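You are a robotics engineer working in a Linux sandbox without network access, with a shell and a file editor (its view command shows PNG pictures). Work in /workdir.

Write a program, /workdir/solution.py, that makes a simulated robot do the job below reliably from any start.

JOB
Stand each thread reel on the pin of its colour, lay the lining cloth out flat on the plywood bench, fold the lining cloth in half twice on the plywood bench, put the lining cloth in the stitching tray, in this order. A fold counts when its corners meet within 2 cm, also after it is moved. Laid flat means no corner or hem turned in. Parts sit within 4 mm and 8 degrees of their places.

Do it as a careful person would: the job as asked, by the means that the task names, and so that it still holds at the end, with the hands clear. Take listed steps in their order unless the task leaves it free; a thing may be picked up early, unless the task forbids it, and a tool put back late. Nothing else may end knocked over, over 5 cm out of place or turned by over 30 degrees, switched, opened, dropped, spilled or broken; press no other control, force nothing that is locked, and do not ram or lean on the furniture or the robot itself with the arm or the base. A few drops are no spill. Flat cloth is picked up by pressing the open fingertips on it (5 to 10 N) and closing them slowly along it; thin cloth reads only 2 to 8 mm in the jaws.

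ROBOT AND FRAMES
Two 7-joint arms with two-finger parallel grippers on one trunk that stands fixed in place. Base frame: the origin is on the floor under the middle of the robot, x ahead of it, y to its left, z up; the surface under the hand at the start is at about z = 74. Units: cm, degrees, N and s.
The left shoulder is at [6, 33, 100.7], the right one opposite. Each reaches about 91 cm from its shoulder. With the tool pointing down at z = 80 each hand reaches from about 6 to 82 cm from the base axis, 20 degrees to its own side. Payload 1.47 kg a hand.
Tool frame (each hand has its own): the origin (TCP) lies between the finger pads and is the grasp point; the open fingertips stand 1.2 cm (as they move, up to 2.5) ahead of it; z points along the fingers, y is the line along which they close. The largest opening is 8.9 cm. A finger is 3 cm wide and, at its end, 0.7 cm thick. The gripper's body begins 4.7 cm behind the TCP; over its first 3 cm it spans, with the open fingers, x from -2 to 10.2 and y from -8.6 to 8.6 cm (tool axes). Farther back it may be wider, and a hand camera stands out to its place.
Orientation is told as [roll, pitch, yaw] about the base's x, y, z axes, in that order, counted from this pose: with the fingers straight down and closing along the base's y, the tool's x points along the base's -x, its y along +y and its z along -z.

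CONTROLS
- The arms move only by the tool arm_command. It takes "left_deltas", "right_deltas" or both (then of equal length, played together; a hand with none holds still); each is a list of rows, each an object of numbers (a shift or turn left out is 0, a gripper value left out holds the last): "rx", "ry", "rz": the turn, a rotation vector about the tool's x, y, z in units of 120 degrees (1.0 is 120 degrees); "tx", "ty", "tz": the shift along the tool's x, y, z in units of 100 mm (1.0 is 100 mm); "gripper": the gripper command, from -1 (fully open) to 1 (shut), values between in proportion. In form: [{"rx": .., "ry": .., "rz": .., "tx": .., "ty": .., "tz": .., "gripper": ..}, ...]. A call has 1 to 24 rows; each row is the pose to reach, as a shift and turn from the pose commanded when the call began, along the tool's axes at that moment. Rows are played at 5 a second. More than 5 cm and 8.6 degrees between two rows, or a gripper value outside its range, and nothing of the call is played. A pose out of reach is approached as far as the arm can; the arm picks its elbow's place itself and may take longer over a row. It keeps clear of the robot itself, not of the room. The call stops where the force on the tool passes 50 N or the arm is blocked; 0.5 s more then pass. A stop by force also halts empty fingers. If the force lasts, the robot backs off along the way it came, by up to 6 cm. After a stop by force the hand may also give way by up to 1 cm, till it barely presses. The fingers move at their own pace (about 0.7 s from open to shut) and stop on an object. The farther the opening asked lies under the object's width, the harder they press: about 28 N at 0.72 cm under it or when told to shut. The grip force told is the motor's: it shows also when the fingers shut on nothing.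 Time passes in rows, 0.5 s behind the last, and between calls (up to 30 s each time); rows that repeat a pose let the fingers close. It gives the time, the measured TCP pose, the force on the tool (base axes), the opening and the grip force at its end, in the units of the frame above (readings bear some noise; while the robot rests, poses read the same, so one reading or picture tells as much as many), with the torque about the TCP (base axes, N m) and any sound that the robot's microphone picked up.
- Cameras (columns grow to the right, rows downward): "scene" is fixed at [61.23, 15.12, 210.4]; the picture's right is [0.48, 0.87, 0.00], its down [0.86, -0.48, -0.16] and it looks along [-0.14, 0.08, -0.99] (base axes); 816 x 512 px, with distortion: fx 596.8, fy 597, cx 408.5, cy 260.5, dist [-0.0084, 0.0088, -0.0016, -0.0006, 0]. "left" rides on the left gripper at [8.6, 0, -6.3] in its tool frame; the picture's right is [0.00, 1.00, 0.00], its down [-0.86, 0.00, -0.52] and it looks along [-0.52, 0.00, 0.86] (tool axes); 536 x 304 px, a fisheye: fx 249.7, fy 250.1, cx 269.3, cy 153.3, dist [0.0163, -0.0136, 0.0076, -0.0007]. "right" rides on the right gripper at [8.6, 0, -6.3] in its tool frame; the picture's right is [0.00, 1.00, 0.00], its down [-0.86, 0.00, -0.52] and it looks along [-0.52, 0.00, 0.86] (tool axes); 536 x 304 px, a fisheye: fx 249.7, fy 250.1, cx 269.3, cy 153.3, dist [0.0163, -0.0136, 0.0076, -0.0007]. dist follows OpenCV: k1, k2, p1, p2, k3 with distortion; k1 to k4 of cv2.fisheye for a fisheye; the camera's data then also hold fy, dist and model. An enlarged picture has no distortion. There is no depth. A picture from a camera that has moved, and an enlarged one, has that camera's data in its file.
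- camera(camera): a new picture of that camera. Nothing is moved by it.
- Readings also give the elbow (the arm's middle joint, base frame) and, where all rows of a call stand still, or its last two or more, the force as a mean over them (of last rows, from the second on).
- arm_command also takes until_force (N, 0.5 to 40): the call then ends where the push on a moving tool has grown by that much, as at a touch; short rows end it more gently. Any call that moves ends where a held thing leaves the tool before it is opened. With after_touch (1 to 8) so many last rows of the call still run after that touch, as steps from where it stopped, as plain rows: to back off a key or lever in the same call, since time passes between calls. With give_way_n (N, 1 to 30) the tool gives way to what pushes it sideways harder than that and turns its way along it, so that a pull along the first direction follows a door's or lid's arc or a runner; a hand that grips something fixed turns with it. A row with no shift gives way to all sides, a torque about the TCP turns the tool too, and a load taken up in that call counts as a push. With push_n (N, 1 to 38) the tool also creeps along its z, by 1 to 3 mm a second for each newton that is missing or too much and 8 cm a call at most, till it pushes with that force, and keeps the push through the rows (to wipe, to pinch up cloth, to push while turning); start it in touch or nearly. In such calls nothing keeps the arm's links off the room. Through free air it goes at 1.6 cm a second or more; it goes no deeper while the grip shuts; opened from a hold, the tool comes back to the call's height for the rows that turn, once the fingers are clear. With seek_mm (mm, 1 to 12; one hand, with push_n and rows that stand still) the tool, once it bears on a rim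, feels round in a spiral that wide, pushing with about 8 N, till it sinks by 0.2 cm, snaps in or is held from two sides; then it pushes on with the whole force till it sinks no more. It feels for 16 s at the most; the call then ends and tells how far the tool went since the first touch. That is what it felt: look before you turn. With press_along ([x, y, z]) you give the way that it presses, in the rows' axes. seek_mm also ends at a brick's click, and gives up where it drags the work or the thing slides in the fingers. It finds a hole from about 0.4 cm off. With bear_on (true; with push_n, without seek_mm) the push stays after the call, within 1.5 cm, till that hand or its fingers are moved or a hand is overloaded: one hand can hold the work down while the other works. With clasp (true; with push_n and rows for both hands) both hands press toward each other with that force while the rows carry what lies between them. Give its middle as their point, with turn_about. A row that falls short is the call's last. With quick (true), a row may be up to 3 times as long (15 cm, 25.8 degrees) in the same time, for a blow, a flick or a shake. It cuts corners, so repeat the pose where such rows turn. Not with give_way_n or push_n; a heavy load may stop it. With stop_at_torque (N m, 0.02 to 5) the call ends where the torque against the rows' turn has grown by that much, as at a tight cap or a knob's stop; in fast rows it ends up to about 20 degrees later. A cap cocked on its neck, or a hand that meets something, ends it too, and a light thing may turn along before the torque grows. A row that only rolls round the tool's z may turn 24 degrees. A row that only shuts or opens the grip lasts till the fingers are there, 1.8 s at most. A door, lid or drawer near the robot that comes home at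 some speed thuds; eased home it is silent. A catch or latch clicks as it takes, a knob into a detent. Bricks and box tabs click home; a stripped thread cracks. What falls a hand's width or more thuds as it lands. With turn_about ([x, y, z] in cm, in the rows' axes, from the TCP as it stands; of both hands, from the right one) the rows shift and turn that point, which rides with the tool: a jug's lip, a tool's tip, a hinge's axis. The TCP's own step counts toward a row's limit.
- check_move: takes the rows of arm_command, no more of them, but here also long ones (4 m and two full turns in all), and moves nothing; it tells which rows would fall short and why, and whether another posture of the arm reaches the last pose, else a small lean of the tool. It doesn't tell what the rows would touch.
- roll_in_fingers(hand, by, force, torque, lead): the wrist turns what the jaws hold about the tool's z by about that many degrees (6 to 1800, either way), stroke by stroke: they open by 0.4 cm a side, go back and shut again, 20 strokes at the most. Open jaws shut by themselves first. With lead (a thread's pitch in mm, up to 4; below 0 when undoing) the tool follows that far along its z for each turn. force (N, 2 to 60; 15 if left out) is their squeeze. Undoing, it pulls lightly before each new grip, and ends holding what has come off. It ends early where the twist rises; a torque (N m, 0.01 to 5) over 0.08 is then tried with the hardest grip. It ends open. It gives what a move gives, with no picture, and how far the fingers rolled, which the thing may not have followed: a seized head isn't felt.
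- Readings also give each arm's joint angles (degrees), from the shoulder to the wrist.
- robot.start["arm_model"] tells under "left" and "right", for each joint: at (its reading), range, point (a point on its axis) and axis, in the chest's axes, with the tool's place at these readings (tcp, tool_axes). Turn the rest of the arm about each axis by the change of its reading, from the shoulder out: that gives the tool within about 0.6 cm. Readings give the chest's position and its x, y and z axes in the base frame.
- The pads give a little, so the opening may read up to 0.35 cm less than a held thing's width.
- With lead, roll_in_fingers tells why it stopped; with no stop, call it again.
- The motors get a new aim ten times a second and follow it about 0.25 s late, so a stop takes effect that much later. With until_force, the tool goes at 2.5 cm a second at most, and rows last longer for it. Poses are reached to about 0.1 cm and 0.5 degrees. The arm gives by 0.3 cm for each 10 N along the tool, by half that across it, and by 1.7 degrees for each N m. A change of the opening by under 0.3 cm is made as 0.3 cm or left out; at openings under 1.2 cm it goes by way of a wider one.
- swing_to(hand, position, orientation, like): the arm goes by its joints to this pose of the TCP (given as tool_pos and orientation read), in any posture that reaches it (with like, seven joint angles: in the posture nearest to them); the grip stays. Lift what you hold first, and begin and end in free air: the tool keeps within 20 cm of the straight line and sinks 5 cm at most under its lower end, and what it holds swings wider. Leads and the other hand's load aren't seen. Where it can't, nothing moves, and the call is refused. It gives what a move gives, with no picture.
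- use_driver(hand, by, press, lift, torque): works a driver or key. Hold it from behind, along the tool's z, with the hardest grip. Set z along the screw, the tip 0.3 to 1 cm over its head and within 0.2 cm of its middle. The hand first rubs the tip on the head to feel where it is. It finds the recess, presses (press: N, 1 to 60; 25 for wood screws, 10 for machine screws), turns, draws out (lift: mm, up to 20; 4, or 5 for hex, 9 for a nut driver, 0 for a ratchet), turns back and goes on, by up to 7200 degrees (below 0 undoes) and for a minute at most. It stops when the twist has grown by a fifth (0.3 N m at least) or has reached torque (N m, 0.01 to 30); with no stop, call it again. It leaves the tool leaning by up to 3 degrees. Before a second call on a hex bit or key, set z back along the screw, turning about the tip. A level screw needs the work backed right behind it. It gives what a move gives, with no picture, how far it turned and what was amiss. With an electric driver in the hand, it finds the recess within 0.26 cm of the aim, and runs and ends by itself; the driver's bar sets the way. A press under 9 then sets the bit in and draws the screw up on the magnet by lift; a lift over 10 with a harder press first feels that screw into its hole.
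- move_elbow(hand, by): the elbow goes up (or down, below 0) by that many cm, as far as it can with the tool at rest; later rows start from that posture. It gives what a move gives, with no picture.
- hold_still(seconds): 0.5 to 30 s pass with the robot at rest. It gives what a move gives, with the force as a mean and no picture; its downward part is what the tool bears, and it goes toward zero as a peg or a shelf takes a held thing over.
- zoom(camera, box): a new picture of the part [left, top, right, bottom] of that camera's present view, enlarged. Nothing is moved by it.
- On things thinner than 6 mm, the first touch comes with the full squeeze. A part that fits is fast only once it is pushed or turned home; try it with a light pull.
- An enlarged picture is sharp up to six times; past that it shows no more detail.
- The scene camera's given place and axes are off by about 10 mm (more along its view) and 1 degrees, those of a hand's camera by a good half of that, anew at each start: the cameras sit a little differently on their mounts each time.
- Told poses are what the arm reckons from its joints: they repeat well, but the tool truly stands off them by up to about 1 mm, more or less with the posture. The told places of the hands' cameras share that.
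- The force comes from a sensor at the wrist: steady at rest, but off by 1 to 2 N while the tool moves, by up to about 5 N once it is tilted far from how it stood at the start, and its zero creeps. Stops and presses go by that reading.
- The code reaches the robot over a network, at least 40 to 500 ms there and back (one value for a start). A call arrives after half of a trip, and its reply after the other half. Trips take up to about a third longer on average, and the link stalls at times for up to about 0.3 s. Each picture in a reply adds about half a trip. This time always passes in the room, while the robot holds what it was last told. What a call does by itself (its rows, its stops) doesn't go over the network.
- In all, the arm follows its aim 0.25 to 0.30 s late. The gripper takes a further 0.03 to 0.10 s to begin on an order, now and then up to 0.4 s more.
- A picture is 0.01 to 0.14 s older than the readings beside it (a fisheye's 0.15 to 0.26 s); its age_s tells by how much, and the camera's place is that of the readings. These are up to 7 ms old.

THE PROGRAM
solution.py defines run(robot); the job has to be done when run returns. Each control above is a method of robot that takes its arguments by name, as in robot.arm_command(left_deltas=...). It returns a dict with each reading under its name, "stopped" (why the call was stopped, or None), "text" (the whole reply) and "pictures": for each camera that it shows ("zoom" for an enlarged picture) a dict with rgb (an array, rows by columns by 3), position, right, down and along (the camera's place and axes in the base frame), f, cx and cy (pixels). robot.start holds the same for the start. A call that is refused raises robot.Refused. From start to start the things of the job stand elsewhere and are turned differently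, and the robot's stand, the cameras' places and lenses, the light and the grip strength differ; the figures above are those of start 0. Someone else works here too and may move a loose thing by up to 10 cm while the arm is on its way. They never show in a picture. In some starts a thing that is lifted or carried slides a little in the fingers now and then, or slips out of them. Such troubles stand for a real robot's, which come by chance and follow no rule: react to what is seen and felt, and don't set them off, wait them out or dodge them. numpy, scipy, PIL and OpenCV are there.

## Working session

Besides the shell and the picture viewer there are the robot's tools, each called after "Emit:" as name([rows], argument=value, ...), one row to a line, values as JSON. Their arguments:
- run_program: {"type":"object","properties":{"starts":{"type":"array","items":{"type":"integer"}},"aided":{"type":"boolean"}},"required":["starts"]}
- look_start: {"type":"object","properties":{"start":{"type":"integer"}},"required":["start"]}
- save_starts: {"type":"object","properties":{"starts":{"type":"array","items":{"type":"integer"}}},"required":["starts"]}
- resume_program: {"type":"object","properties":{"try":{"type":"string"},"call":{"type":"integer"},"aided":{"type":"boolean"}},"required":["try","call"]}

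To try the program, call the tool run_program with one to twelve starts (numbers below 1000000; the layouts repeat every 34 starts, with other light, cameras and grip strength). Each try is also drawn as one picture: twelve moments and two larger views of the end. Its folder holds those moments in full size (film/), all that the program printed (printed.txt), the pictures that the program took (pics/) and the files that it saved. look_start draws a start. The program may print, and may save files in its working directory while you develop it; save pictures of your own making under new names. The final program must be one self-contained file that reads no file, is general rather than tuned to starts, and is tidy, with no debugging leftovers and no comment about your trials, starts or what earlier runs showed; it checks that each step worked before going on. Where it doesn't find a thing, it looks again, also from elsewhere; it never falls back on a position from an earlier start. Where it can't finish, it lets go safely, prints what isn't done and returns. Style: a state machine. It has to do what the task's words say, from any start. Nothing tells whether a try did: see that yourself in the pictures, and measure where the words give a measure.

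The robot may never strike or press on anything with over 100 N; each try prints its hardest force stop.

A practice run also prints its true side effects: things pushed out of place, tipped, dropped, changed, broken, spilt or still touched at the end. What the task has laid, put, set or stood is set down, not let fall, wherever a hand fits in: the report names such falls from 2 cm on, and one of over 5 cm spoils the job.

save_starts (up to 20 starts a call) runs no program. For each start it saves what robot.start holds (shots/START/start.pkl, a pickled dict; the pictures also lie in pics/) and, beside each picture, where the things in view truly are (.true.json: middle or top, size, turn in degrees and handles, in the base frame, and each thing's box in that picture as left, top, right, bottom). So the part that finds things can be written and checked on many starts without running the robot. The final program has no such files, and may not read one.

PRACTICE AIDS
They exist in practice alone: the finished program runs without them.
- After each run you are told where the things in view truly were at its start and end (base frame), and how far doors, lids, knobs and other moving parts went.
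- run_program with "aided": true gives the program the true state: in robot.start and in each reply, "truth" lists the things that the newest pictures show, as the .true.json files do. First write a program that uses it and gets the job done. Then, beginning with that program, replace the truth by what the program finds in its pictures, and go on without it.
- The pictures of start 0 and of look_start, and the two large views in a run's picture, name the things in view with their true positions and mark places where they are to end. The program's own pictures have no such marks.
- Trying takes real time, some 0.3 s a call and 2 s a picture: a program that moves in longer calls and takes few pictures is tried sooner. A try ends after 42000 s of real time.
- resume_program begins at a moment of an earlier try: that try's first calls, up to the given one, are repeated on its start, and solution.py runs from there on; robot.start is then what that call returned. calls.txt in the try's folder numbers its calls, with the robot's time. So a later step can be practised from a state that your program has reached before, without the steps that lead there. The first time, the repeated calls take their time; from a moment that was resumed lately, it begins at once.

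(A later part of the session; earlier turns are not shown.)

```bash
cd /workdir; sed -n 420,510p src/h_cloth.py; cat src/z_main.py exp/dbg.py exp/quick.py exp/x6.py
```

```text
        self.tries["pinches"] += 1
        if not routes or self.tries["pinches"] > 4:
            self.tries["pinches"] = 0
            return self.lift_cloth
        self.approach(routes)
        grips = {route.hand: route.note for route in routes}
        self.pinch(grips)
        if len(self.holding) < 2 or self.folds and not all(self.single[h] + 0.065 < body.opening(h) < 0.9 for h in HANDS):
            self.stroke(grips, 0.0)
            return self.look_at_cloth
        self.single = {hand: min(body.opening(hand), 0.22) for hand in HANDS}
        self.closed, self.tries["pinches"] = closed, 0
        return self.put_fold_down(routes)

    # Putting it away.

    def carry_routes(self, spots, inward, span, quarter, skew):
        """Routes for hands to take the folded cloth at spots near its last fold and trail it into
        the tray, coming from one of the tray's sides."""
        tray, middle = self.place.tray, np.mean(list(spots.values()), 0)
        back, hang = way(tray.yaw + 90 * quarter + skew), span - P["carrydepth"]
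        swing, spare = wrap(bearing(back) - bearing(inward)), 2 * TRAY_BAY_HALF[quarter % 2] - span
        lead = min(2.5 + abs(skew) / 8, spare / 2)
        goal = tray.place(TRAY_BAY) + (P["carrydepth"] + lead - TRAY_BAY_HALF[quarter % 2]) * back
        drags = (6.0, 3.0) if P["rim"] and quarter != 1 else (spare - lead - 2.0, 0.0)
        options = {}
        for hand, spot in spots.items():
            aside = Frame(np.zeros(2), swing).place(spot - middle)

            def onward(pinch, turn, hand=hand, end=goal + aside):
                arm, turned = self.body.arm[hand], turn.turned(swing, turn.pos)
                for lean in (20.0, 0.0):
                    laying = self.trailing(hand, end, back, turned, hang, drags, lean, TRAY_FLOOR_Z + 1.0)
                    yield (20.0 - lean) / 4 + length(np.subtract(laying[-1].lean, turned.lean) - lean * back), [
                        turn.touching(at(pinch.spot + 0.3 * hang * inward, BENCH_Z + 0.7 * hang)),
                        arm.reaching(at(pinch.spot + 0.5 * hang * inward, 84.0 + hang), turn.heading, turn.lean),
                        arm.reaching(at(laying[0].tips, 84.0 + hang), turned.heading, turned.lean), *laying]

            pinch = Pinch(spot, inward, P["carrydepth"] + 2.5, step=P["carrystep"])
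            options[hand] = self.pinch_options(hand, [pinch], unit(spot - middle), onward, 7 * (len(spots) - 1))
        return self.cloth_routes(options)

    def plan_carry(self, corners, closed):
        """The price and the routes of the best way to put the folded cloth in the tray: by both ends
        of its last fold, or else by the middle."""
        middles = (np.roll(corners, -1, 0) + corners) / 2
        k = np.argmax(middles @ closed[-1])
        along, span = unit(corners[k - 3] - corners[k]), length(middles[k - 2] - middles[k])
        inward = across(along)
        ends = np.array([corners[k] + 2.0 * along, corners[k - 3] - 2.0 * along]) + P["carrydepth"] * inward
        swings = sorted((abs(wrap(self.place.tray.yaw + 90 * quarter + skew - bearing(inward))) / 6 + abs(skew), quarter, skew)
                        for quarter in range(4) for skew in (0, 12, -12))
        holds = [[dict(zip(hands, ends)) for hands in (HANDS, HANDS[::-1])], [{hand: ends.mean(0)} for hand in HANDS]]
        for rank, ways in enumerate(holds[::1 if P["carry"] == 2 else -1]):
            best = (math.inf, [])
            for (cost, quarter, skew), spots in itertools.product(swings, ways):
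                if cost + 25 < best[0]:
                    routes = self.carry_routes(spots, inward, span, quarter, skew)
                    if routes and cost + total_price(routes) < best[0]:
                        best = (cost + total_price(routes), routes)
            if best[1]:
                return best[0] + 150 * rank, best[1]
        return math.inf, []

    def carry_cloth(self):
        routes = self.plan_carry(self.cloth.corners, self.closed)[1]
        if not routes:
            return self.lift_cloth
        self.approach(routes)
        self.pinch({route.hand: route.note for route in routes})
        if len(self.holding) < len(routes):
            raise Setback("the lining cloth is not in the fingers")
        return self.put_fold_down(routes)

    def recover_cloth(self):
        """After a setback: a hanging cloth is laid down, a low one let go; then hands up and another look."""
        body = self.body
        self.note_holds()
        self.tries["hanging"] += 1
        if any(body.pose(hand).pos[2] > TRAVEL_Z for hand in self.holding) and self.tries["hanging"] % 3:
            return self.lay_cloth
        if self.holding:
            body.attempt({hand: body.pose(hand).at_height(BENCH_Z + 4.0) for hand in self.holding}, until_force=8)
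        body.move({"open": dict.fromkeys(HANDS, PINCH_OPENING), "wait": 0.6})
        self.holding = {}
        for hand in HANDS:
            body.withdraw(hand, TRAVEL_Z, self.place.blocks())
        return self.look_at_cloth


# ---------------------------------------------------------------- the state machine

MOST_STATES, MOST_SETBACKS, MOST_SECONDS = 400, 40, 3000.0


class Job(ReelStates, ClothStates):
    """Each state does one step, checks it and returns the next state. A setback leads to the
    fallback state of the present part of the job."""

    def __init__(self, robot):
        self.body = Body(robot)
        self.place = Workplace(self.body)
        self.fallback = self.survey
        self.tries = Counter()
        self.colour = self.hand = self.tilt = self.spot = self.lying = None
        self.last_seen = at(self.place.corner + [25.0, 95.0], BENCH_Z)
        self.gripping, self.barred = False, []
        self.cloth = self.folds = self.lane = self.single = None
        self.holding, self.closed, self.smoothed = {}, [], 0
        self.away = self.pleated = False

    def run(self):
        state = self.survey
        for _ in range(MOST_STATES):
            if not state or self.tries["setbacks"] > MOST_SETBACKS or self.body.readings["time_s"] > MOST_SECONDS:
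                break
            try:
                state = self.enter(state)
            except (Setback, self.body.robot.Refused):
                self.tries["setbacks"] += 1
                state = self.fallback

    def enter(self, state):
        return state()


def run(robot):
    Job(robot).run()


import time as _time, json as _json, traceback as _tb
np.set_printoptions(precision=2,suppress=True,linewidth=200)
_t0=_time.time()
_log=open('log.txt','w')
_n=[0]
LIMIT=[3300,900]
class _Watchdog(BaseException): pass
_states=[0]; _cloth=[0]
def log(*a): print(*a,file=_log,flush=True)
def truth(b,name): return [t for t in b.readings.get('truth',[]) if t['name']==name]
def cloth_truth(b):
    c=truth(b,'lining cloth')
    return c[0] if c else None
_jl=open('joints.jsonl','w')
_call=Body.call
def _logged(self,control,**a):
    if _time.time()-_t0>LIMIT[0] or _n[0]>LIMIT[1]:
        log('WATCHDOG'); raise _Watchdog()
    _n[0]+=1; before={h:self.joints(h) for h in HANDS}
    try: r=_call(self,control,**a)
    except self.robot.Refused as e:
        log(f'  #{_n[0]} REFUSED',e); raise
    _jl.write(_json.dumps({'n':_n[0],'control':control,'args':a,**{k:v for k,v in r.items() if k not in('pictures',)}})+'\n'); _jl.flush()
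    if control in('camera','zoom'):
        log(f"  #{_n[0]} {control} {a['camera']}")
        for p in r['pictures'].values(): p['n']=_n[0]
        return r
    s=f"  #{_n[0]} [{r.get('time_s',0):.1f}s real {_time.time()-_t0:.0f} cpu {_time.process_time():.0f}] {control[:5]} { {k:v for k,v in a.items() if isinstance(v,(int,float))} or ''}"
    for h in HANDS:
        if h+'_deltas' in a or a.get('hand')==h:
            p=self.pose(h); s+=f" {h[0].upper()} {p.pos} h{p.heading:.0f} l{np.round(p.lean)} w{self.opening(h)} F{self.force(h)}"
            if 'like' in a: s+=f" dq {np.abs(self.joints(h)-before[h]).max():.0f} off {np.abs(self.joints(h)-a['like']).max():.1f}"
    log(s)
    ex=[l for l in r['text'].split('\n') if not l.startswith(('left_','right_','chest','time_s','left joints','right joints','taken','stops so far','hardest'))]
    if ex: log('       ',' '.join(ex)[:260])
    c=cloth_truth(self)
    if c and _cloth[0] and control=='arm_command': log('      C',' '.join(','.join(map(str,p)) for p in c['own_corners']),c['lies_open'],c['top_z'])
    return r
Body.call=_logged
_enter=Job.enter
def _entered(self,state):
    _states[0]+=1
    if _states[0]>600 or _time.time()-_t0>LIMIT[0]:
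        log('WATCHDOG'); raise _Watchdog()
    log('STATE',state.__name__,*([self.colour,self.hand,self.tilt,self.spot] if 'reel' in state.__name__ else []))
    try: nxt=_enter(self,state)
    except (Setback,self.body.robot.Refused) as e:
        log('SETBACK',e); raise
    except Exception:
        log('CRASH',_tb.format_exc()); raise
    if state.__name__=='begin_cloth': _cloth[0]=1
    if state.__name__=='look_at_cloth':
        o=self.cloth; c=cloth_truth(self.body)
        log(f'  LOOK #{_n[0]} area {o.area:.0f} sides {o.sides} uneven {o.unevenness:.1f} folds {self.folds} closed {np.round(self.closed,1).tolist()} stuck {self.tries["stuck"]}',c and (c['lies_open'],c['own_corners']))
    if state.__name__ in('survey','begin_cloth'):
        p=self.place
        for c in p.cameras.values(): log('CAM',c.name,c.error)
        log('PLACE',p.corner,p.tray,p.board,p.standing)
        _json.dump({'cams':{c.name:[c.error.tolist(),c.wood.tolist()] for c in p.cameras.values()},'corner':p.corner.tolist(),'tray':[*p.tray.centre,p.tray.yaw],'board':p.board and [*p.board.centre,p.board.yaw]},open('calib.json','w'))
    if state.__name__=='find_reel': log('  LYING',self.lying,self.place.standing.get(self.colour))
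    if self.body.readings.get('truth') and 'reel' in state.__name__ and state.__name__ not in('choose_reel','plan_reel'):
        log('  TRUTH',[(*t['centre'],t['tilt']) for t in truth(self.body,'thread reel')])
    return nxt
Job.enter=_entered
_pinch=Job.pinch
def _pinched(self,grips):
    _pinch(self,grips)
    for h,(p,t) in grips.items(): log(f'  PINCH {h} spot {p.spot} in {bearing(p.sweep):.0f} layers {p.layers} ridge {p.step is None} open {p.opening} F {p.force} h{t.heading:.0f} lean {np.round(t.lean)} -> w {self.body.opening(h)}')
Job.pinch=_pinched
_stroke=Job.stroke
def _stroked(self,grips,start):
    for h,(p,t) in grips.items(): log(f'  SPREAD {h} spot {p.spot} in {bearing(p.sweep):.0f} open {p.opening:.1f} F {p.force} h{t.heading:.0f} lean {np.round(t.lean)} from {start}')
    _stroke(self,grips,start)
Job.stroke=_stroked
_letgo=Job.let_cloth_go
def _letgone(self,grips):
    w=getattr(self,'way_laid',None)
    log(f'  LETGO pleated {self.pleated} stroked {all(p.step is not None for p,_ in grips.values())} wanted_away {self.away}',w and f'width {w[1]:.1f} away {w[2]} drag {w[3]} yaw {w[0].yaw}',*[f'{h} {p.spot} h{t.heading:.0f} l{np.round(t.lean)}' for h,(p,t) in grips.items()])
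    _letgo(self,grips)
Job.let_cloth_go=_letgone
_run=run
def run(robot):
    try: _run(robot)
    except _Watchdog: print('WATCHDOG')

# practice only: stand the loose reels aside instead of pinning them
def _choose(self):
    p=self.place
    for c in COLOURS:
        if self.tries[c]<8 and (c not in p.standing or p.standing[c][1]<p.board.centre[1]-5):
            self.colour=c; self.tries[c]+=1
            if c not in p.standing: return self.find_reel
            for tilt in GRIP_TILTS:
                if not self.reel_route('left',p.standing[c],tilt,REEL_OPENING): continue
                for x in (52,58,46,64,40):
                    s=at([x,p.board.centre[1]+10],79.6)
                    if min(length(s[:2]-t[:2]) for t in p.standing.values())>5 and self.reel_route('left',s,tilt,REEL_OPENING):
                        self.hand,self.tilt,self.spot='left',tilt,s; return self.take_reel
            return self.choose_reel
    return self.begin_cloth
_choose.__name__='choose_reel'
Job.choose_reel=_choose

LIMIT[:]=[3900,3000]
_rng=np.random.default_rng()
_c=lambda *a:a[_rng.integers(len(a))]
_lifts=[0]
def draw():
    c=_c; dr=lambda:c((4.,0.),(8.,0.),(4.,5.))
    mp=c((1.75,4.),(1.75,2.6),(3.2,3.),(1.1,3.))
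    P.update(opening=(5.,8.7),force=(10.,c(10.,16.)),drag=(dr(),dr()),inset=(2.,2.3),tilt=(0,c(7,18)),sweep=c(False,True),carry=c(2,2,1),carrydepth=c(2.5,3.5),carrystep=c(.3,.5),
             rim=c(True,False),laydrag=c((5.,0.),(6.,4.)),ridge=c(True,True,True,False),margin=mp[0],pleat=mp[1],ridgeinset=c(.9,1.5),topple=c(True,True,False),flat=1.1 if _lifts[0]<4 else 2.2)
    log('PARAM',P)
draw()
_look=Job.look_at_cloth
def _look2(self):
    n=_look(self)
    if n is None: log('DONE'); self.closed,self.smoothed,n=[],0,self.lift_cloth
    if n==self.lift_cloth: _lifts[0]+=1
    if self.folds==1: _lifts[0]=0
    draw()
    return n
_look2.__name__='look_at_cloth'
Job.look_at_cloth=_look2
MOST_SECONDS=9000
```

```bash
cd /workdir; cat src/b_arm.py src/c_body.py
```

```text
# ---------------------------------------------------------------- arm model

# The stretched right arm, seen from its shoulder; the left one is its mirror image.
JOINT_POINTS = np.array([[0, 0, 0], [0, 0, 0], [0, 0, 29.3], [5.25, 0, 29.3],
                         [-2.5, 0, 63.55], [-2.5, 0, 63.55], [-10.1, 0, 73.25]])
TCP_POINT = np.array([-10.1, 0, 88.25])
JOINT_LOW = np.array([-168, -62, -168, 22, -168, -88, -168])
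JOINT_HIGH = np.array([168, 112, 168, 172, 168, 170, 168])
# Balls that cover the links: link, middle, radius.
ARM_BALLS = np.array([
    [1, 0, 6, 0, 7], [1, 0, 5, 9, 6], [1, 0, 0, 17, 6], [2, 2, 1, 24, 6], [2, 5.25, 2, 29.3, 6],
    [3, 5.25, -7, 29.3, 6], [3, 1, -7, 34, 5.5], [3, -2.5, -4, 38, 5.5], [3, -2.5, 0, 42, 5.5],
    [4, -2.5, 0, 48, 5], [4, -2.5, -3.5, 54, 4], [4, -2.5, -6, 59, 4], [4, -2.5, -5, 63.55, 5],
    [5, -2.5, 0, 63.55, 5], [5, -2.5, 5, 63.55, 5], [5, -10.1, 4, 63.55, 5], [5, -10.1, 0, 64.5, 5],
    [5, -10.1, 0, 70, 5]])
# Balls that cover the gripper and its camera, in the tool's frame.
HAND_BALLS = np.array([
    [0, 0, -13, 4.2], [0, 2.6, -9.5, 3], [0, -2.6, -9.5, 3], [0, 0, -6.7, 2.2],
    [5.5, 0, -12, 1.8], [8.8, 0, -10, 1.8], [9.0, 1.0, -7.0, 2.2], [9.0, -1.0, -7.0, 2.2], [-4, 0, -13, 3.2]])
# The same for a finger: x, out from its pad, back from its tip, radius.
FINGER_BALLS = np.array([
    [1.05, 0.35, 0.5, 0.55], [-1.05, 0.35, 0.5, 0.55], [0, 0.35, 0.5, 0.55],
    [0.9, 0.6, 1.9, 0.75], [-0.9, 0.6, 1.9, 0.75], [0.7, 0.9, 3.4, 1.0], [-0.7, 0.9, 3.4, 1.0],
    [0, 1.3, 4.9, 1.5], [0.9, 2.6, 6.2, 1.6], [-0.9, 2.6, 6.2, 1.6]])


@dataclass(frozen=True)
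class Pose:
    """A tool pose. heading: the bearing of the camera's side with the fingers down.
    lean: the way in which the fingers are then tipped, as long as the angle in degrees."""
    pos: np.ndarray
    heading: float
    lean: tuple = (0.0, 0.0)

    @cached_property
    def axes(self):
        c, s = way(self.heading)
        upright = np.array([[c, s, 0.0], [s, -c, 0.0], [0.0, 0.0, -1.0]])
        return turning([self.lean[1], -self.lean[0], 0.0]) @ upright

    @staticmethod
    def tilted(pos, heading, tilt=0.0):
        return Pose(np.asarray(pos, float), heading, tuple(tilt * way(heading)))

    @staticmethod
    def from_axes(pos, axes):
        lean = unit(axes[:2, 2]) * math.degrees(math.acos(np.clip(-axes[2, 2], -1, 1)))
        return Pose(np.asarray(pos, float), bearing(axes[:, 0] @ turning([lean[1], -lean[0], 0.0])), tuple(lean))

    def to(self, pos):
        return replace(self, pos=np.asarray(pos, float))

    def shifted(self, by):
        by = np.asarray(by, float)
        return self.to(self.pos + (by if len(by) == 3 else at(by, 0.0)))

    def raised(self, by):
        return self.shifted(by * UP)

    def at_height(self, z):
        return self.to(at(self.pos, z))

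    def touching(self, point, opening=0.0):
        """The same turn, with the fingertips over a point and their lowest corner at its height."""
        x, y, z = self.axes.T
        return self.to(point + (1.5 * abs(x[2]) + (opening / 2 + 0.7) * abs(y[2])) * UP - tip_ahead(opening) * z)

    def turned(self, angle, about):
        """Turned about an upright line through a point."""
        turn = turning(angle * UP)
        return Pose(about + turn @ (self.pos - about), self.heading + angle, tuple(turn[:2, :2] @ self.lean))

    def leaning(self, by):
        return replace(self, lean=tuple(np.add(self.lean, by)))

    @property
    def tips(self):
        return self.pos + tip_ahead(0.0) * self.axes[:, 2]

    def is_near(self, other):
        return length(self.pos - other.pos) < 1.0 and np.abs(self.axes - other.axes).max() < 0.2

    def blend(self, other, t):
        lean = np.array(self.lean) * (1 - t) + np.array(other.lean) * t
        return Pose(self.pos * (1 - t) + other.pos * t,
                    self.heading * (1 - t) + other.heading * t, tuple(lean))


def tip_ahead(opening):
    """How far the fingertips stand ahead of the TCP; they swing on links of 5.5 cm."""
    return np.sqrt(5.5 ** 2 - (np.asarray(opening) / 2 - 0.9) ** 2) - 3.0


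class Arm:
    """Kinematics of one arm, for many postures (rows of joint angles) at once."""

    def __init__(self, hand, chest):
        self.side = SIDE[hand]
        self.shoulder = np.asarray(chest) + [6.0, 33.0 * self.side, 0.0]

    def outward(self, pos):
        return bearing(np.asarray(pos)[:2] - self.shoulder[:2])

    def unwound(self, pose, roll=0.0):
        """The same pose, with its heading within half a turn of where a roll of the wrist points."""
        near = self.outward(pose.pos) + self.side * roll
        return replace(pose, heading=near + wrap(pose.heading - near))

    def links(self, joints):
        """Each link's turn and the place of its joint."""
        count = len(joints)
        turn = np.broadcast_to(np.eye(3), (count, 3, 3))
        place = np.broadcast_to(self.shoulder, (count, 3))
        turns, places = [], []
        for k in range(7):
            place = place + turn @ (JOINT_POINTS[k] - JOINT_POINTS[max(k - 1, 0)])
            angle = np.radians(joints[:, k]) * (1.0 if k % 2 else -self.side)
            a, b, fixed = (2, 0, 1) if k % 2 else (0, 1, 2)
            step = np.zeros((count, 3, 3))
            step[:, fixed, fixed] = 1.0
            step[:, a, a] = step[:, b, b] = np.cos(angle)
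            step[:, b, a] = np.sin(angle)
            step[:, a, b] = -step[:, b, a]
            turn = turn @ step
            turns.append(turn)
            places.append(place)
        return np.stack(turns, 1), np.stack(places, 1)

    @staticmethod
    def tool(turns, places):
        return places[:, 6] + turns[:, 6] @ (TCP_POINT - JOINT_POINTS[6]), turns[:, 6] * [-1.0, -1.0, 1.0]

    def step_toward(self, joints, pos, axes, swivel=None):
        """One least-motion step toward tool poses. With swivel (degrees, outward positive)
        the elbow is steered too. Returns the new joints and the miss before the step, in cm."""
        turns, places = self.links(joints)
        tcp, tool_axes = self.tool(turns, places)
        spin = np.where((np.arange(7) % 2 == 1)[:, None], turns[..., 1], -self.side * turns[..., 2])
        jacobian = np.concatenate([np.cross(spin, tcp[:, None] - places) / 50.0, spin], 2)
        twist = 0.5 * np.cross(tool_axes, axes, axis=1).sum(2)
        error = np.concatenate([(pos - tcp) / 50.0, twist], 1)
        miss = 50.0 * length(error)
        if swivel is not None:
            tips = np.cross(spin, spin[:, 3:4])[..., 2:] * (np.arange(7) < 3)[:, None]
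            wanted = -self.side * np.sin(np.radians(swivel))
            jacobian = np.concatenate([jacobian, 0.3 * tips], 2)
            error = np.column_stack([error, 0.3 * (wanted - spin[:, 3, 2])])
        damping = 1e-4 + 0.05 * np.square(error).sum(1)
        normal = jacobian.transpose(0, 2, 1) @ jacobian + damping[:, None, None] * np.eye(error.shape[1])
        return joints + np.degrees(jacobian @ np.linalg.solve(normal, error[..., None]))[..., 0], miss

    def wrist(self, pos, axes):
        """For tool poses: the way out from the shoulder, the tool's tilt that way, and how far out
        and up the wrist is."""
        back = pos - 24.7 * axes[..., 2] - self.shoulder
        out = unit(back[:, :2])
        tilt = np.arctan2((axes[:, :2, 2] * out).sum(1), -axes[:, 2, 2])
        return out, tilt, length(back[:, :2]) - 7.6 * np.cos(tilt), back[:, 2] - 7.6 * np.sin(tilt)

    def reaching(self, point, heading, lean=(0.0, 0.0)):
        """The pose with the shut fingertips at a point; it leans outward as far as the reach demands."""
        for more in range(0, 91, 6):
            pose = Pose(point, heading, lean).leaning(more * way(self.outward(point))).touching(point)
            if np.hypot(*self.wrist(pose.pos[None], pose.axes[None])[2:])[0] < 62.0:
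                break
        return pose

    def solve(self, poses, swivel=0.0):
        """Elbow-up postures for poses, and which of them are reached within the joints' ranges."""
        pos = np.array([p.pos for p in poses])
        axes = np.array([p.axes for p in poses])
        out, tilt, radius, height = self.wrist(pos, axes)
        span = np.clip(np.hypot(radius, height), 12.0, 63.5)
        upper, fore = 29.77, 35.12
        shoulder = np.degrees(np.arctan2(radius, height)
                              - np.arccos((upper ** 2 + span ** 2 - fore ** 2) / (2 * upper * span))) - 10.2
        elbow = 202.9 - np.degrees(np.arccos((upper ** 2 + fore ** 2 - span ** 2) / (2 * upper * fore)))
        facing = np.degrees(np.arctan2(out[:, 1], out[:, 0]))
        roll = wrap(np.array([p.heading for p in poses]) - facing)
        zero = np.zeros(len(poses))
        joints = np.column_stack([-self.side * facing, shoulder, zero, elbow, zero,
                                  180 - np.degrees(tilt) - shoulder - elbow, self.side * roll])
        for _ in range(14):
            joints, miss = self.step_toward(joints, pos, axes, swivel)
        return joints, (miss < 0.1) & self.in_range(joints)

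    def follow(self, joints, paths):
        """The postures by which the arm follows paths (equally long lists of poses) from first
        postures, and which of the paths it can keep to."""
        postures, kept = [joints], np.ones(len(joints), bool)
        for poses in zip(*paths):
            pos, axes = np.array([p.pos for p in poses]), np.array([p.axes for p in poses])
            for _ in range(5):
                joints, miss = self.step_toward(joints, pos, axes)
            postures.append(joints)
            kept &= (miss < 0.2) & self.in_range(joints)
        return np.stack(postures, 1), kept

    @staticmethod
    def in_range(joints):
        """Within the joints' ranges, and away from where shoulder or wrist lose a freedom."""
        sines, cosines = np.sin(np.radians(joints)) ** 2, np.cos(np.radians(joints)) ** 2
        return (((joints > JOINT_LOW) & (joints < JOINT_HIGH)).all(-1)
                & (sines[..., 1] + cosines[..., 2] > 0.25) & (sines[..., 5] + cosines[..., 4] > 0.15))

    def balls(self, joints, opening):
        """Middles and radii of the balls that cover arm, hand and fingers, in that order."""
        turns, places = self.links(joints)
        link = ARM_BALLS[:, 0].astype(int)
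        offsets = ARM_BALLS[:, 1:4] * [1.0, -self.side, 1.0] - JOINT_POINTS[link]
        middles = places[:, link] + (turns[:, link] @ offsets[..., None])[..., 0]
        hand, radii = hand_balls(*self.tool(turns, places), opening)
        return np.concatenate([middles, hand], 1), np.concatenate([ARM_BALLS[:, 4], radii])


def hand_balls(pos, axes, opening):
    x, out, back, radius = FINGER_BALLS.T
    fingers = [np.column_stack([x, s * (opening / 2 + out), tip_ahead(opening) - back, radius]) for s in (1, -1)]
    balls = np.vstack([HAND_BALLS, *fingers])
    return pos[:, None] + balls[:, :3] @ axes.transpose(0, 2, 1), balls[:, 3]


# ---------------------------------------------------------------- motion

SWIVELS = (0.0, -25.0, 25.0)


class Setback(Exception):
    """A step has not gone as planned; the state machine looks again and decides anew."""


class NoWay(Setback):
    """An arm can't get where it should; it has touched nothing."""


def block(centre, half=(0.0, 0.0), top=300.0, bottom=0.0, yaw=0.0, rounding=0.0):
    """An upright obstacle: a box in the plan, grown by rounding."""
    return [centre[0], centre[1], *half, *way(yaw), rounding, bottom, top]


def gaps(points, blocks):
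    """The distance of each point from the nearest block; below zero inside."""
    nearest = np.full(points.shape[:-1], np.inf)
    for x, y, half_x, half_y, c, s, rounding, bottom, top in blocks:
        dx, dy = points[..., 0] - x, points[..., 1] - y
        a, b = np.abs(c * dx + s * dy) - half_x, np.abs(c * dy - s * dx) - half_y
        side = np.hypot(np.maximum(a, 0), np.maximum(b, 0)) + np.minimum(np.maximum(a, b), 0) - rounding
        over = np.maximum(points[..., 2] - top, bottom - points[..., 2])
        gap = np.hypot(np.maximum(side, 0), np.maximum(over, 0)) + np.minimum(np.maximum(side, over), 0)
        nearest = np.minimum(nearest, gap)
    return nearest


def apart(balls, other_balls):
    """The room to spare between the balls of the two arms, for each pair of postures."""
    (middles, radii), (others, other_radii) = balls, other_balls
    squares = (np.square(middles).sum(2)[:, :, None] + np.square(others).sum(2)[:, None]
               - 2 * middles @ others.transpose(0, 2, 1))
    return (np.sqrt(np.maximum(squares, 0)) - radii[:, None] - other_radii).min((1, 2)) - 2.0


def between(keys, counts):
    """The poses along key poses, so many to each leg."""
    return [a.blend(b, k / n) for a, b, n in zip(keys, keys[1:], counts) for k in range(1, n + 1)]


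def steps_needed(a, b, shift, turn):
    turned = abs(b.heading - a.heading) + length(np.subtract(b.lean, a.lean))
    return max(1, math.ceil(max(length(b.pos - a.pos) / shift, turned / turn)))


def leg_counts(options):
    """How many poses each leg needs to be checked at, whichever of the options is taken."""
    return np.max([[steps_needed(a, b, 4.0, 12.0) for a, b in zip(keys, keys[1:])]
                   for _, keys, *_ in options], 0).astype(int)


@dataclass
class Route:
    """Key poses for a hand, the postures along them, and the least room to spare in cm."""
    hand: str
    keys: list
    postures: np.ndarray
    room: float
    cost: float
    note: object = None

    @property
    def price(self):
        return self.cost + 40 * max(0.0, 1.0 - self.room)


def total_price(routes):
    return sum(route.price for route in routes)


class Body:
    """The two arms: their readings, and moves that keep clear of the blocks around them."""

    MARGINS = np.repeat([2.0, 0.7, 0.1], [len(ARM_BALLS), len(HAND_BALLS), 2 * len(FINGER_BALLS)])

    def __init__(self, robot):
        self.robot = robot
        self.readings = dict(robot.start)
        self.arm = {h: Arm(h, robot.start["chest position"]) for h in HANDS}

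    def call(self, control, **arguments):
        reply = getattr(self.robot, control)(**arguments)
        self.readings.update(reply)
        return reply

    @staticmethod
    def check(reply):
        if reply["stopped"]:
            raise Setback(reply["stopped"])

    def opening(self, hand):
        return self.readings[hand + "_width"]

    def force(self, hand):
        return np.array(self.readings[hand + "_ft_force"])

    def joints(self, hand):
        return np.array(self.readings[hand + "_joint angles"], float)

    def pose(self, hand):
        """The measured pose; its heading is unwound as the wrist joint is."""
        turn = Rotation.from_euler("xyz", self.readings[hand + "_orientation"], degrees=True)
        pose = Pose.from_axes(self.readings[hand + "_tool_pos"], turn.as_matrix() * [-1.0, 1.0, -1.0])
        return self.arm[hand].unwound(pose, self.joints(hand)[6])

    # Planning.

    def room(self, hand, postures, opening, blocks, other=None):
        """For each posture, the room to spare among blocks and beside the other arm's postures."""
        middles, radii = self.arm[hand].balls(postures.reshape(-1, 7), opening)
        spare = gaps(middles, blocks) - radii - self.MARGINS
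        solid = len(ARM_BALLS) + len(HAND_BALLS)
        above = middles[:, :solid, 2] - BENCH_Z - (radii + self.MARGINS)[:solid]
        room = np.minimum(spare.min(1), above.min(1))
        if other is not None:
            room = np.minimum(room, apart((middles, radii), self.arm[OTHER[hand]].balls(other.reshape(-1, 7), opening)))
        return room.reshape(postures.shape[:-1])

    def routes(self, hand, options, opening, blocks, other=None, counts=None, onward=False):
        """The routes for those options that a hand can follow, from any posture or onward from its
        present one. An option is a cost, a list of key poses and perhaps a note."""
        arm = self.arm[hand]
        if onward:
            swivels, first = np.zeros(len(options)), np.tile(self.joints(hand), (len(options), 1))
        else:
            swivels = np.repeat(SWIVELS, len(options))
            first, reached = arm.solve([option[1][0] for option in options] * len(SWIVELS), swivels)
            options = list(itertools.compress(options * len(SWIVELS), reached))
            swivels, first = swivels[reached], first[reached]
        if not options:
            return []
        counts = leg_counts(options) if counts is None else counts
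        postures, kept = arm.follow(first, [between(option[1], counts) for option in options])
        if not kept.any():
            return []
        rooms = self.room(hand, postures[kept], opening, blocks, other).min(1)
        return [Route(hand, options[k][1], postures[k], room, options[k][0] + abs(swivels[k]) / 10, *options[k][2:])
                for k, room in zip(np.flatnonzero(kept), rooms)]

    def clear_route(self, hand, options, opening, blocks, **how):
        """The cheapest route with room to spare, or None."""
        options = sorted(options, key=lambda option: option[0])
        for first in range(0, len(options), 40):
            routes = [r for r in self.routes(hand, options[first:first + 40], opening, blocks, **how) if r.room > 0]
            if routes:
                return min(routes, key=lambda route: route.price)
        return None

    def best_route(self, hand, options, opening, blocks):
        """The same beside the other arm as it stands; there has to be one."""
        route = self.clear_route(hand, options, opening, blocks, other=self.joints(OTHER[hand]))
        if route is None:
            raise NoWay(f"no clear route for the {hand} hand")
        return route

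    def routes_together(self, options, opening, blocks, **how):
        """The cheapest routes that hands can follow in step, given options for each; none if there are none."""
        counts = leg_counts(itertools.chain(*options.values()))
        choices = []
        for hand in sorted(options, reverse=True):
            choices.append([route for route in self.routes(hand, options[hand], opening, blocks, counts=counts, **how)
                            if route.room > 0])
            if not choices[-1]:
                return []
        balls = {id(route): self.arm[route.hand].balls(route.postures, opening) for route in itertools.chain(*choices)}
        for routes in sorted(itertools.product(*choices), key=total_price)[:400]:
            first = routes[0]
            if all(apart(balls[id(first)], balls[id(route)]).min() > 0 for route in routes[1:]):
                return list(routes)
        return []

    def swing_room(self, hand, starts, ends, blocks):
        """The room to spare along swings between postures."""
        shares = np.linspace(0.0, 1.0, 17)[:, None]
        postures = starts[:, None] * (1 - shares) + ends[:, None] * shares
        return self.room(hand, postures, self.opening(hand), blocks, self.joints(OTHER[hand]))

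    # Moving.

    def swing(self, hand, posture, splits=3):
        """Goes to a posture by the joints, in parts if the tool would stray far from a straight line."""
        arm = self.arm[hand]
        postures = np.linspace(self.joints(hand), posture, 9)
        pos, axes = arm.tool(*arm.links(postures))
        strays = length(pos - np.linspace(pos[0], pos[-1], 9)).max() > 19 or pos[:, 2].min() < pos[::8, 2].min() - 4
        if not (strays and splits):
            orientation = Rotation.from_matrix(axes[-1] * [-1.0, 1.0, -1.0]).as_euler("xyz", degrees=True)
            try:
                return self.check(self.call("swing_to", hand=hand, position=pos[-1].tolist(),
                                            orientation=orientation.tolist(), like=posture.tolist()))
            except self.robot.Refused as refusal:
                if not splits:
                    raise NoWay(str(refusal)) from refusal
        self.swing(hand, postures[4], splits - 1)
        return self.swing(hand, posture, splits - 1)

    def travel(self, route, blocks):
        """Swings a hand to the beginning of a route, by way of another posture if need be."""
        hand, arm = route.hand, self.arm[route.hand]
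        start, end = self.joints(hand)[None], route.postures[:1]
        direct = self.swing_room(hand, start, end, blocks)[0]
        needed = min(direct[0] - 0.5, direct[-1] - 0.5, 0.0)
        if direct.min() < needed:
            here, there = self.pose(hand), route.keys[0]
            poses = [here.blend(there, t).shifted([ahead, aside, up]) for aside in (0.0, -12.0)
                     for ahead in (0.0, 10.0, -12.0) for up in (4.0, 10.0, -5.0, 18.0) for t in (0.5, 0.0, 1.0)]
            stops, reached = arm.solve(poses * len(SWIVELS), np.repeat(SWIVELS, len(poses)))
            followed, kept = arm.follow(start.repeat(len(poses), 0), [between([here, pose], [8]) for pose in poses])
            stops, reached = np.vstack([stops, followed[:, -1]]), np.concatenate([reached, kept])
            room = np.minimum(self.swing_room(hand, start, stops, blocks), self.swing_room(hand, stops, end, blocks))
            room = np.where(reached, np.minimum(room.min(1), needed), -np.inf)
            if max(room.max(), direct.min()) < needed - 1.0:
                raise NoWay(f"no clear way for the {hand} arm")
            if room.max() > direct.min():
                self.swing(hand, stops[room.argmax()])
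        self.swing(hand, end[0])

    def withdraw(self, hand, height, blocks):
        """Takes a hand up to a height, by the way that leaves most room."""
        here = self.pose(hand)
        ends = [here.at_height(max(height, here.pos[2])).shifted(by) for by in [(0.0, 0.0), *5.0 * spokes(8)]]
        starts = np.tile(self.joints(hand), (len(ends), 1))
        postures, kept = self.arm[hand].follow(starts, [between([here, end], [6]) for end in ends])
        room = self.room(hand, postures, self.opening(hand), blocks, self.joints(OTHER[hand]))
        self.attempt({hand: ends[np.argmax(np.minimum(room, 0.0).mean(1) + kept)]}, speed=12.0)

    def play(self, tracks, aims=None, **options):
        """Plays lists of (pose, opening), a list for each hand, and returns the last reply. Hands
        that press on something go on from the aims that they were last given."""
        count = len(next(iter(tracks.values())))
        aims = aims or {h: self.pose(h) for h in tracks}
        for first in range(0, count, 24):
            rows = {h + "_deltas": self.rows(t[first - 1][0] if first else aims[h], t[first:first + 24])
                    for h, t in tracks.items()}
            reply = self.call("arm_command", **rows, **options)
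            if reply["stopped"]:
                break
        return reply

    @staticmethod
    def rows(now, track):
        back = now.axes.T
        rows = []
        for pose, opening in track:
            shift = back @ (pose.pos - now.pos) / 10.0
            turn = Rotation.from_matrix(back @ pose.axes).as_rotvec(degrees=True) / 120.0
            row = dict(zip(("tx", "ty", "tz", "rx", "ry", "rz"), map(float, (*shift, *turn))))
            if opening is not None:
                row["gripper"] = float(np.clip(1.0 - 2.0 * opening / MAX_OPENING, -1.0, 1.0))
            rows.append(row)
        return rows

    def attempt(self, *legs, speed=22.0, **options):
        """Goes through legs and returns the last reply. A leg maps hands to poses and may hold
        "speed" (cm/s), "open" (hands to openings) and "wait" (seconds at its end)."""
        hands = [h for h in HANDS if any(h in leg or h in leg.get("open", {}) for leg in legs)]
        last = {h: self.pose(h) for h in hands}
        tracks = {h: [] for h in hands}
        for leg in legs:
            goal = {h: leg.get(h, last[h]) for h in hands}
            count = max(steps_needed(last[h], goal[h], leg.get("speed", speed) / 5.0, 7.5) for h in hands)
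            for h in hands:
                poses = between([last[h], goal[h]], [count]) + [goal[h]] * round(5 * leg.get("wait", 0))
                tracks[h] += [(pose, leg.get("open", {}).get(h)) for pose in poses]
            last = goal
        return self.play(tracks, **options)

    def move(self, *legs, **options):
        """The same for a move that must not be stopped."""
        self.check(self.attempt(*legs, **options))
```

```bash
cd /workdir/dev; python fr.py 016 2>&1 | cut -c1-230 | head -90
```

```text
--- 0
1 220 u0 1.2 1563 z [0.1 0.9 0.1 0.1] (8.0, 0.0) -> [1.1 0.5] z [0.5 1.3 0.5 0.4] 805 0.4
2 159 u0 1.2 1566 z [0.1 0.2 0.1 0.1] (8.0, 0.0) -> [0.3 0.4] z [1.1 0.1 0.1 0.9] 814 0.5
2 273 u0 1.8 1540 z [1.  2.  1.5 3.1] (4.0, 5.0) -> [3.1 3. ] z [0.1 0.1 0.6 1.6] 805 1.2
2 371 u0 1.3 1550 z [0.3 0.2 0.1 1.1] (4.0, 0.0) -> [0.6 3.4] z [0.4 0.4 0.1 0.1] 817 0.5
3 207 u0 0.5 1607 z [0.1 1.1 0.1 0.1] (4.0, 0.0) -> [1.5 0.6] z [0.4 1.2 0.1 0.2] 830 0.9
3 295 u0 2.0 1552 z [0.1 0.3 1.  0.1] (4.0, 0.0) -> [1.2 3.7] z [0.1 1.1 0.5 1.1] 807 1.3
4 93 u0 1.1 1600 z [0.1 0.5 0.1 0.1] (4.0, 5.0) -> [0.9 3. ] z [0.1 0.9 0.1 0.1] 790 0.8
4 134 u0 0.9 1592 z [0.2 0.1 1.3 0.5] (4.0, 5.0) -> [1.1 0.8] z [0.1 0.4 1.3 0.7] 815 0.8
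4 285 u0 1.5 1576 z [0.7 0.2 0.5 0.1] (8.0, 0.0) -> [0.9 0.8] z [0.1 0.1 0.6 0.2] 798 1.1
4 403 u0 2.1 1598 z [0.1 0.1 1.5 2. ] (4.0, 5.0) -> [1.1 2.7] z [0.1 0.2 0.1 0.1] 812 1.0
8 113 u0 0.6 1612 z [ 0.1  0.3  0.1 -1.4] (4.0, 0.0) -> [0.2 0.3] z [0.1 0.1 0.1 0.1] 822 0.5
8 332 u0 0.4 1544 z [0.1 0.9 0.1 0.1] (4.0, 5.0) -> [2.6 4.2] z [0.1 0.1 0.3 0.1] 856 1.7
9 204 u0 1.0 1555 z [1.  0.8 0.1 0.3] (4.0, 5.0) -> [0.2 0.7] z [0.3 0.1 0.1 0.5] 806 0.6
9 357 u0 0.7 1596 z [0.4 0.1 0.5 1. ] (8.0, 0.0) -> [2.3 1.4] z [0.8 0.1 0.1 0.1] 801 1.3
10 100 u0 0.7 1598 z [0.5 0.4 0.1 0.1] (4.0, 0.0) -> [1.4 3.4] z [0.5 0.5 0.2 0.5] 810 0.8
10 279 u0 2.0 1497 z [0.8 2.5 0.5 0.1] (4.0, 5.0) -> [2.3 5.7] z [2.3 0.1 0.1 0.1] 815 3.7
13 76 u0 0.3 1575 z [0.4 0.3 0.1 0.1] (4.0, 0.0) -> [0.9 0.8] z [0.5 0.9 1.  0.1] 812 0.8
13 228 u0 2.0 1555 z [0.1 0.1 2.5 1.5] (4.0, 0.0) -> [0.7 0.6] z [0.1 0.1 0.1 0.1] 806 0.8
16 213 u0 1.1 1615 z [0.1 1.3 0.1 0.1] (4.0, 0.0) -> [1.4 0.9] z [1.6 1.5 0.9 1.3] 821 0.5
16 356 u0 0.9 1579 z [0.1 1.4 0.1 0.1] (8.0, 0.0) -> [2.3 0.6] z [0.9 2.  0.5 0.7] 821 0.5
17 151 u0 1.1 1523 z [0.4 0.1 0.1 1.5] (8.0, 0.0) -> [0.4 1.8] z [0.1 0.1 0.1 1.9] 805 0.5
17 322 u0 0.9 1573 z [0.1 1.2 1.7 0.1] (4.0, 5.0) -> [1.  0.8] z [0.1 1.  0.1 0.1] 807 0.3
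20 80 u0 0.4 1601 z [0.5 0.2 0.3 0.1] (4.0, 5.0) -> [0.9 0.6] z [0.6 0.8 0.1 0.1] 822 0.4
22 285 u0 1.8 1542 z [0.1 0.2 0.3 0.1] (8.0, 0.0) -> [1.4 4. ] z [0.6 0.1 0.3 0.1] 822 1.7
22 371 u0 0.4 1586 z [0.1 0.1 0.1 0.1] (4.0, 5.0) -> [0.2 0.4] z [0.7 0.2 0.1 0.6] 810 0.4
22 424 u0 1.0 1611 z [0.5 0.1 1.8 1.8] (4.0, 5.0) -> [0.7 0.9] z [1.  0.1 0.1 0.1] 810 0.3
--- 1
1 235 [1.1 0.5] ev 16.0 18 (8.0, 0.0) [1.41, 0.3] -> letgo [1.2 1.7] 791 1.3
1 246 [1.2 1.7] ev 10.0 18 (4.0, 0.0) [0.41, 0.33] -> 4.5 404 2.2
2 171 [0.3 0.4] sw 10.0 7 (4.0, 5.0) [1.48, 0.7] -> letgo [0.7 1.2] 730 1.1
2 286 [3.1 3. ] sw 10.0 7 (8.0, 0.0) [0.33, 0.3] -> 5.5 417 2.6
2 383 [0.6 3.4] sw 16.0 18 (8.0, 0.0) [0.37, 0.33] -> 2.9 420 1.3
3 219 [1.5 0.6] sw 10.0 18 (4.0, 5.0) [0.29, 0.59] -> 6.6 433 3.6
3 307 [1.2 3.7] sw 16.0 18 (4.0, 0.0) [0.33, 0.29] -> 10.5 422 2.5
4 106 [0.9 3. ] sw 16.0 18 (8.0, 0.0) [0.29, 1.41] -> letgo [1.5 4.2] 746 1.3
4 148 [1.1 0.8] ev 16.0 18 (4.0, 5.0) [0.32, 0.29] -> 2.9 415 0.7
4 299 [0.9 0.8] ev 10.0 7 (4.0, 0.0) [1.28, 1.28] -> letgo [1.4 0.5] 724 1.0
4 415 [1.1 2.7] sw 10.0 7 (8.0, 0.0) [0.32, 0.29] -> 4.9 420 1.7
8 125 [0.2 0.3] ev 10.0 7 (4.0, 0.0) [0.27, 0.27] -> letgo [0.2 0.7] 778 1.0
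8 344 [2.6 4.2] sw 16.0 18 (4.0, 5.0) [0.45, 0.24] -> letgo [5.9 5.5] 772 2.8
9 218 [0.2 0.7] sw 16.0 7 (4.0, 5.0) [0.53, 0.64] -> 6.0 395 3.0
9 369 [2.3 1.4] ev 10.0 18 (4.0, 0.0) [0.64, 0.33] -> 5.2 415 0.9
10 112 [1.4 3.4] ev 16.0 7 (4.0, 0.0) [0.31, 0.68] -> 5.3 424 2.5
13 90 [0.9 0.8] ev 16.0 18 (4.0, 0.0) [0.35, 0.29] -> 4.0 409 2.0
13 243 [0.7 0.6] ev 16.0 18 (8.0, 0.0) [0.33, 0.68] -> 3.6 417 1.6
16 225 [1.4 0.9] ev 10.0 7 (4.0, 0.0) [0.32, 0.29] -> 3.6 393 1.7
16 370 [2.3 0.6] sw 16.0 7 (4.0, 5.0) [0.29, 0.32] -> 5.5 427 0.9
17 165 [0.4 1.8] sw 16.0 7 (4.0, 5.0) [0.3, 0.22] -> letgo [0.6 1.7] 767 0.7
17 335 [1.  0.8] ev 10.0 7 (4.0, 0.0) [0.59, 0.37] -> 2.6 395 0.6
20 92 [0.9 0.6] sw 16.0 18 (8.0, 0.0) [0.31, 0.31] -> 3.3 425 1.0
22 299 [1.4 4. ] ev 16.0 18 (8.0, 0.0) [0.32, 0.28] -> 5.9 436 3.7
22 383 [0.2 0.4] ev 10.0 18 (4.0, 5.0) [1.48, 0.36] -> letgo [2.4 0.1] 754 1.8
22 436 [0.7 0.9] ev 10.0 7 (4.0, 0.0) [0.28, 0.28] -> 3.7 418 1.2
--- 2
1 258 4.5 3.5 0.3 True [0.3] -> 3.7 408 2.1 2 [0.7 1.8 1.1 0.7]
2 299 5.5 2.5 0.5 False [0.18] -> 19.9 539 8.4 None [4.7 1.2 0.7 0.6]
2 397 2.9 2.5 0.5 True [0.33] -> 2.2 396 0.6 2 [0.7 1.2 1.6 1.3]
3 321 10.5 2.5 0.5 False [0.29] -> 17.1 490 4.1 None [0.7 0.7 2.3 2.5]
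4 162 2.9 3.5 0.3 True [1.31] -> 25.8 476 14.4 None [0.1 3.3 0.7 1.1]
4 429 4.9 3.5 0.5 True [0.32, 0.19] -> 13.5 474 5.9 None [1.3 1.  2.5 2.8]
9 230 6.0 3.5 0.3 False [0.55, 0.48] -> 5.3 394 2.4 2 [0.7 0.7 0.8 0.7]
9 383 5.2 3.5 0.3 False [0.2] -> 7.8 298 1.8 None [1.  0.7 0.7 0.6]
10 127 5.3 2.5 0.3 True [0.19] -> 22.8 462 6.6 None [0.7 0.7 0.1 1.4]
13 104 4.0 3.5 0.3 True [0.2, 0.33] -> 18.1 457 7.6 None [1.1 0.7 2.4 2.9]
13 257 3.6 2.5 0.5 False [0.2] -> 24.1 395 5.8 None [0.7 0.8 1.3 4.6]
16 239 3.6 2.5 0.3 True [0.19] -> 6.8 361 2.8 2 [0.7 2.8 2.1 0.7]
16 383 5.5 2.5 0.3 False [0.19] -> 22.5 484 8.7 None [0.8 1.2 0.7 0.1]
17 348 2.6 2.5 0.3 False [0.44, 1.37] -> 2.4 433 1.4 2 [1.1 0.7 1.6 1.1]
20 106 3.3 2.5 0.5 False [0.21] -> 21.2 358 6.1 None [0.7 0.8 0.8 0.7]
22 450 3.7 2.5 0.3 True [0.2] -> 25.0 468 5.0 None [0.7 0.8 0.3 1.2]
```

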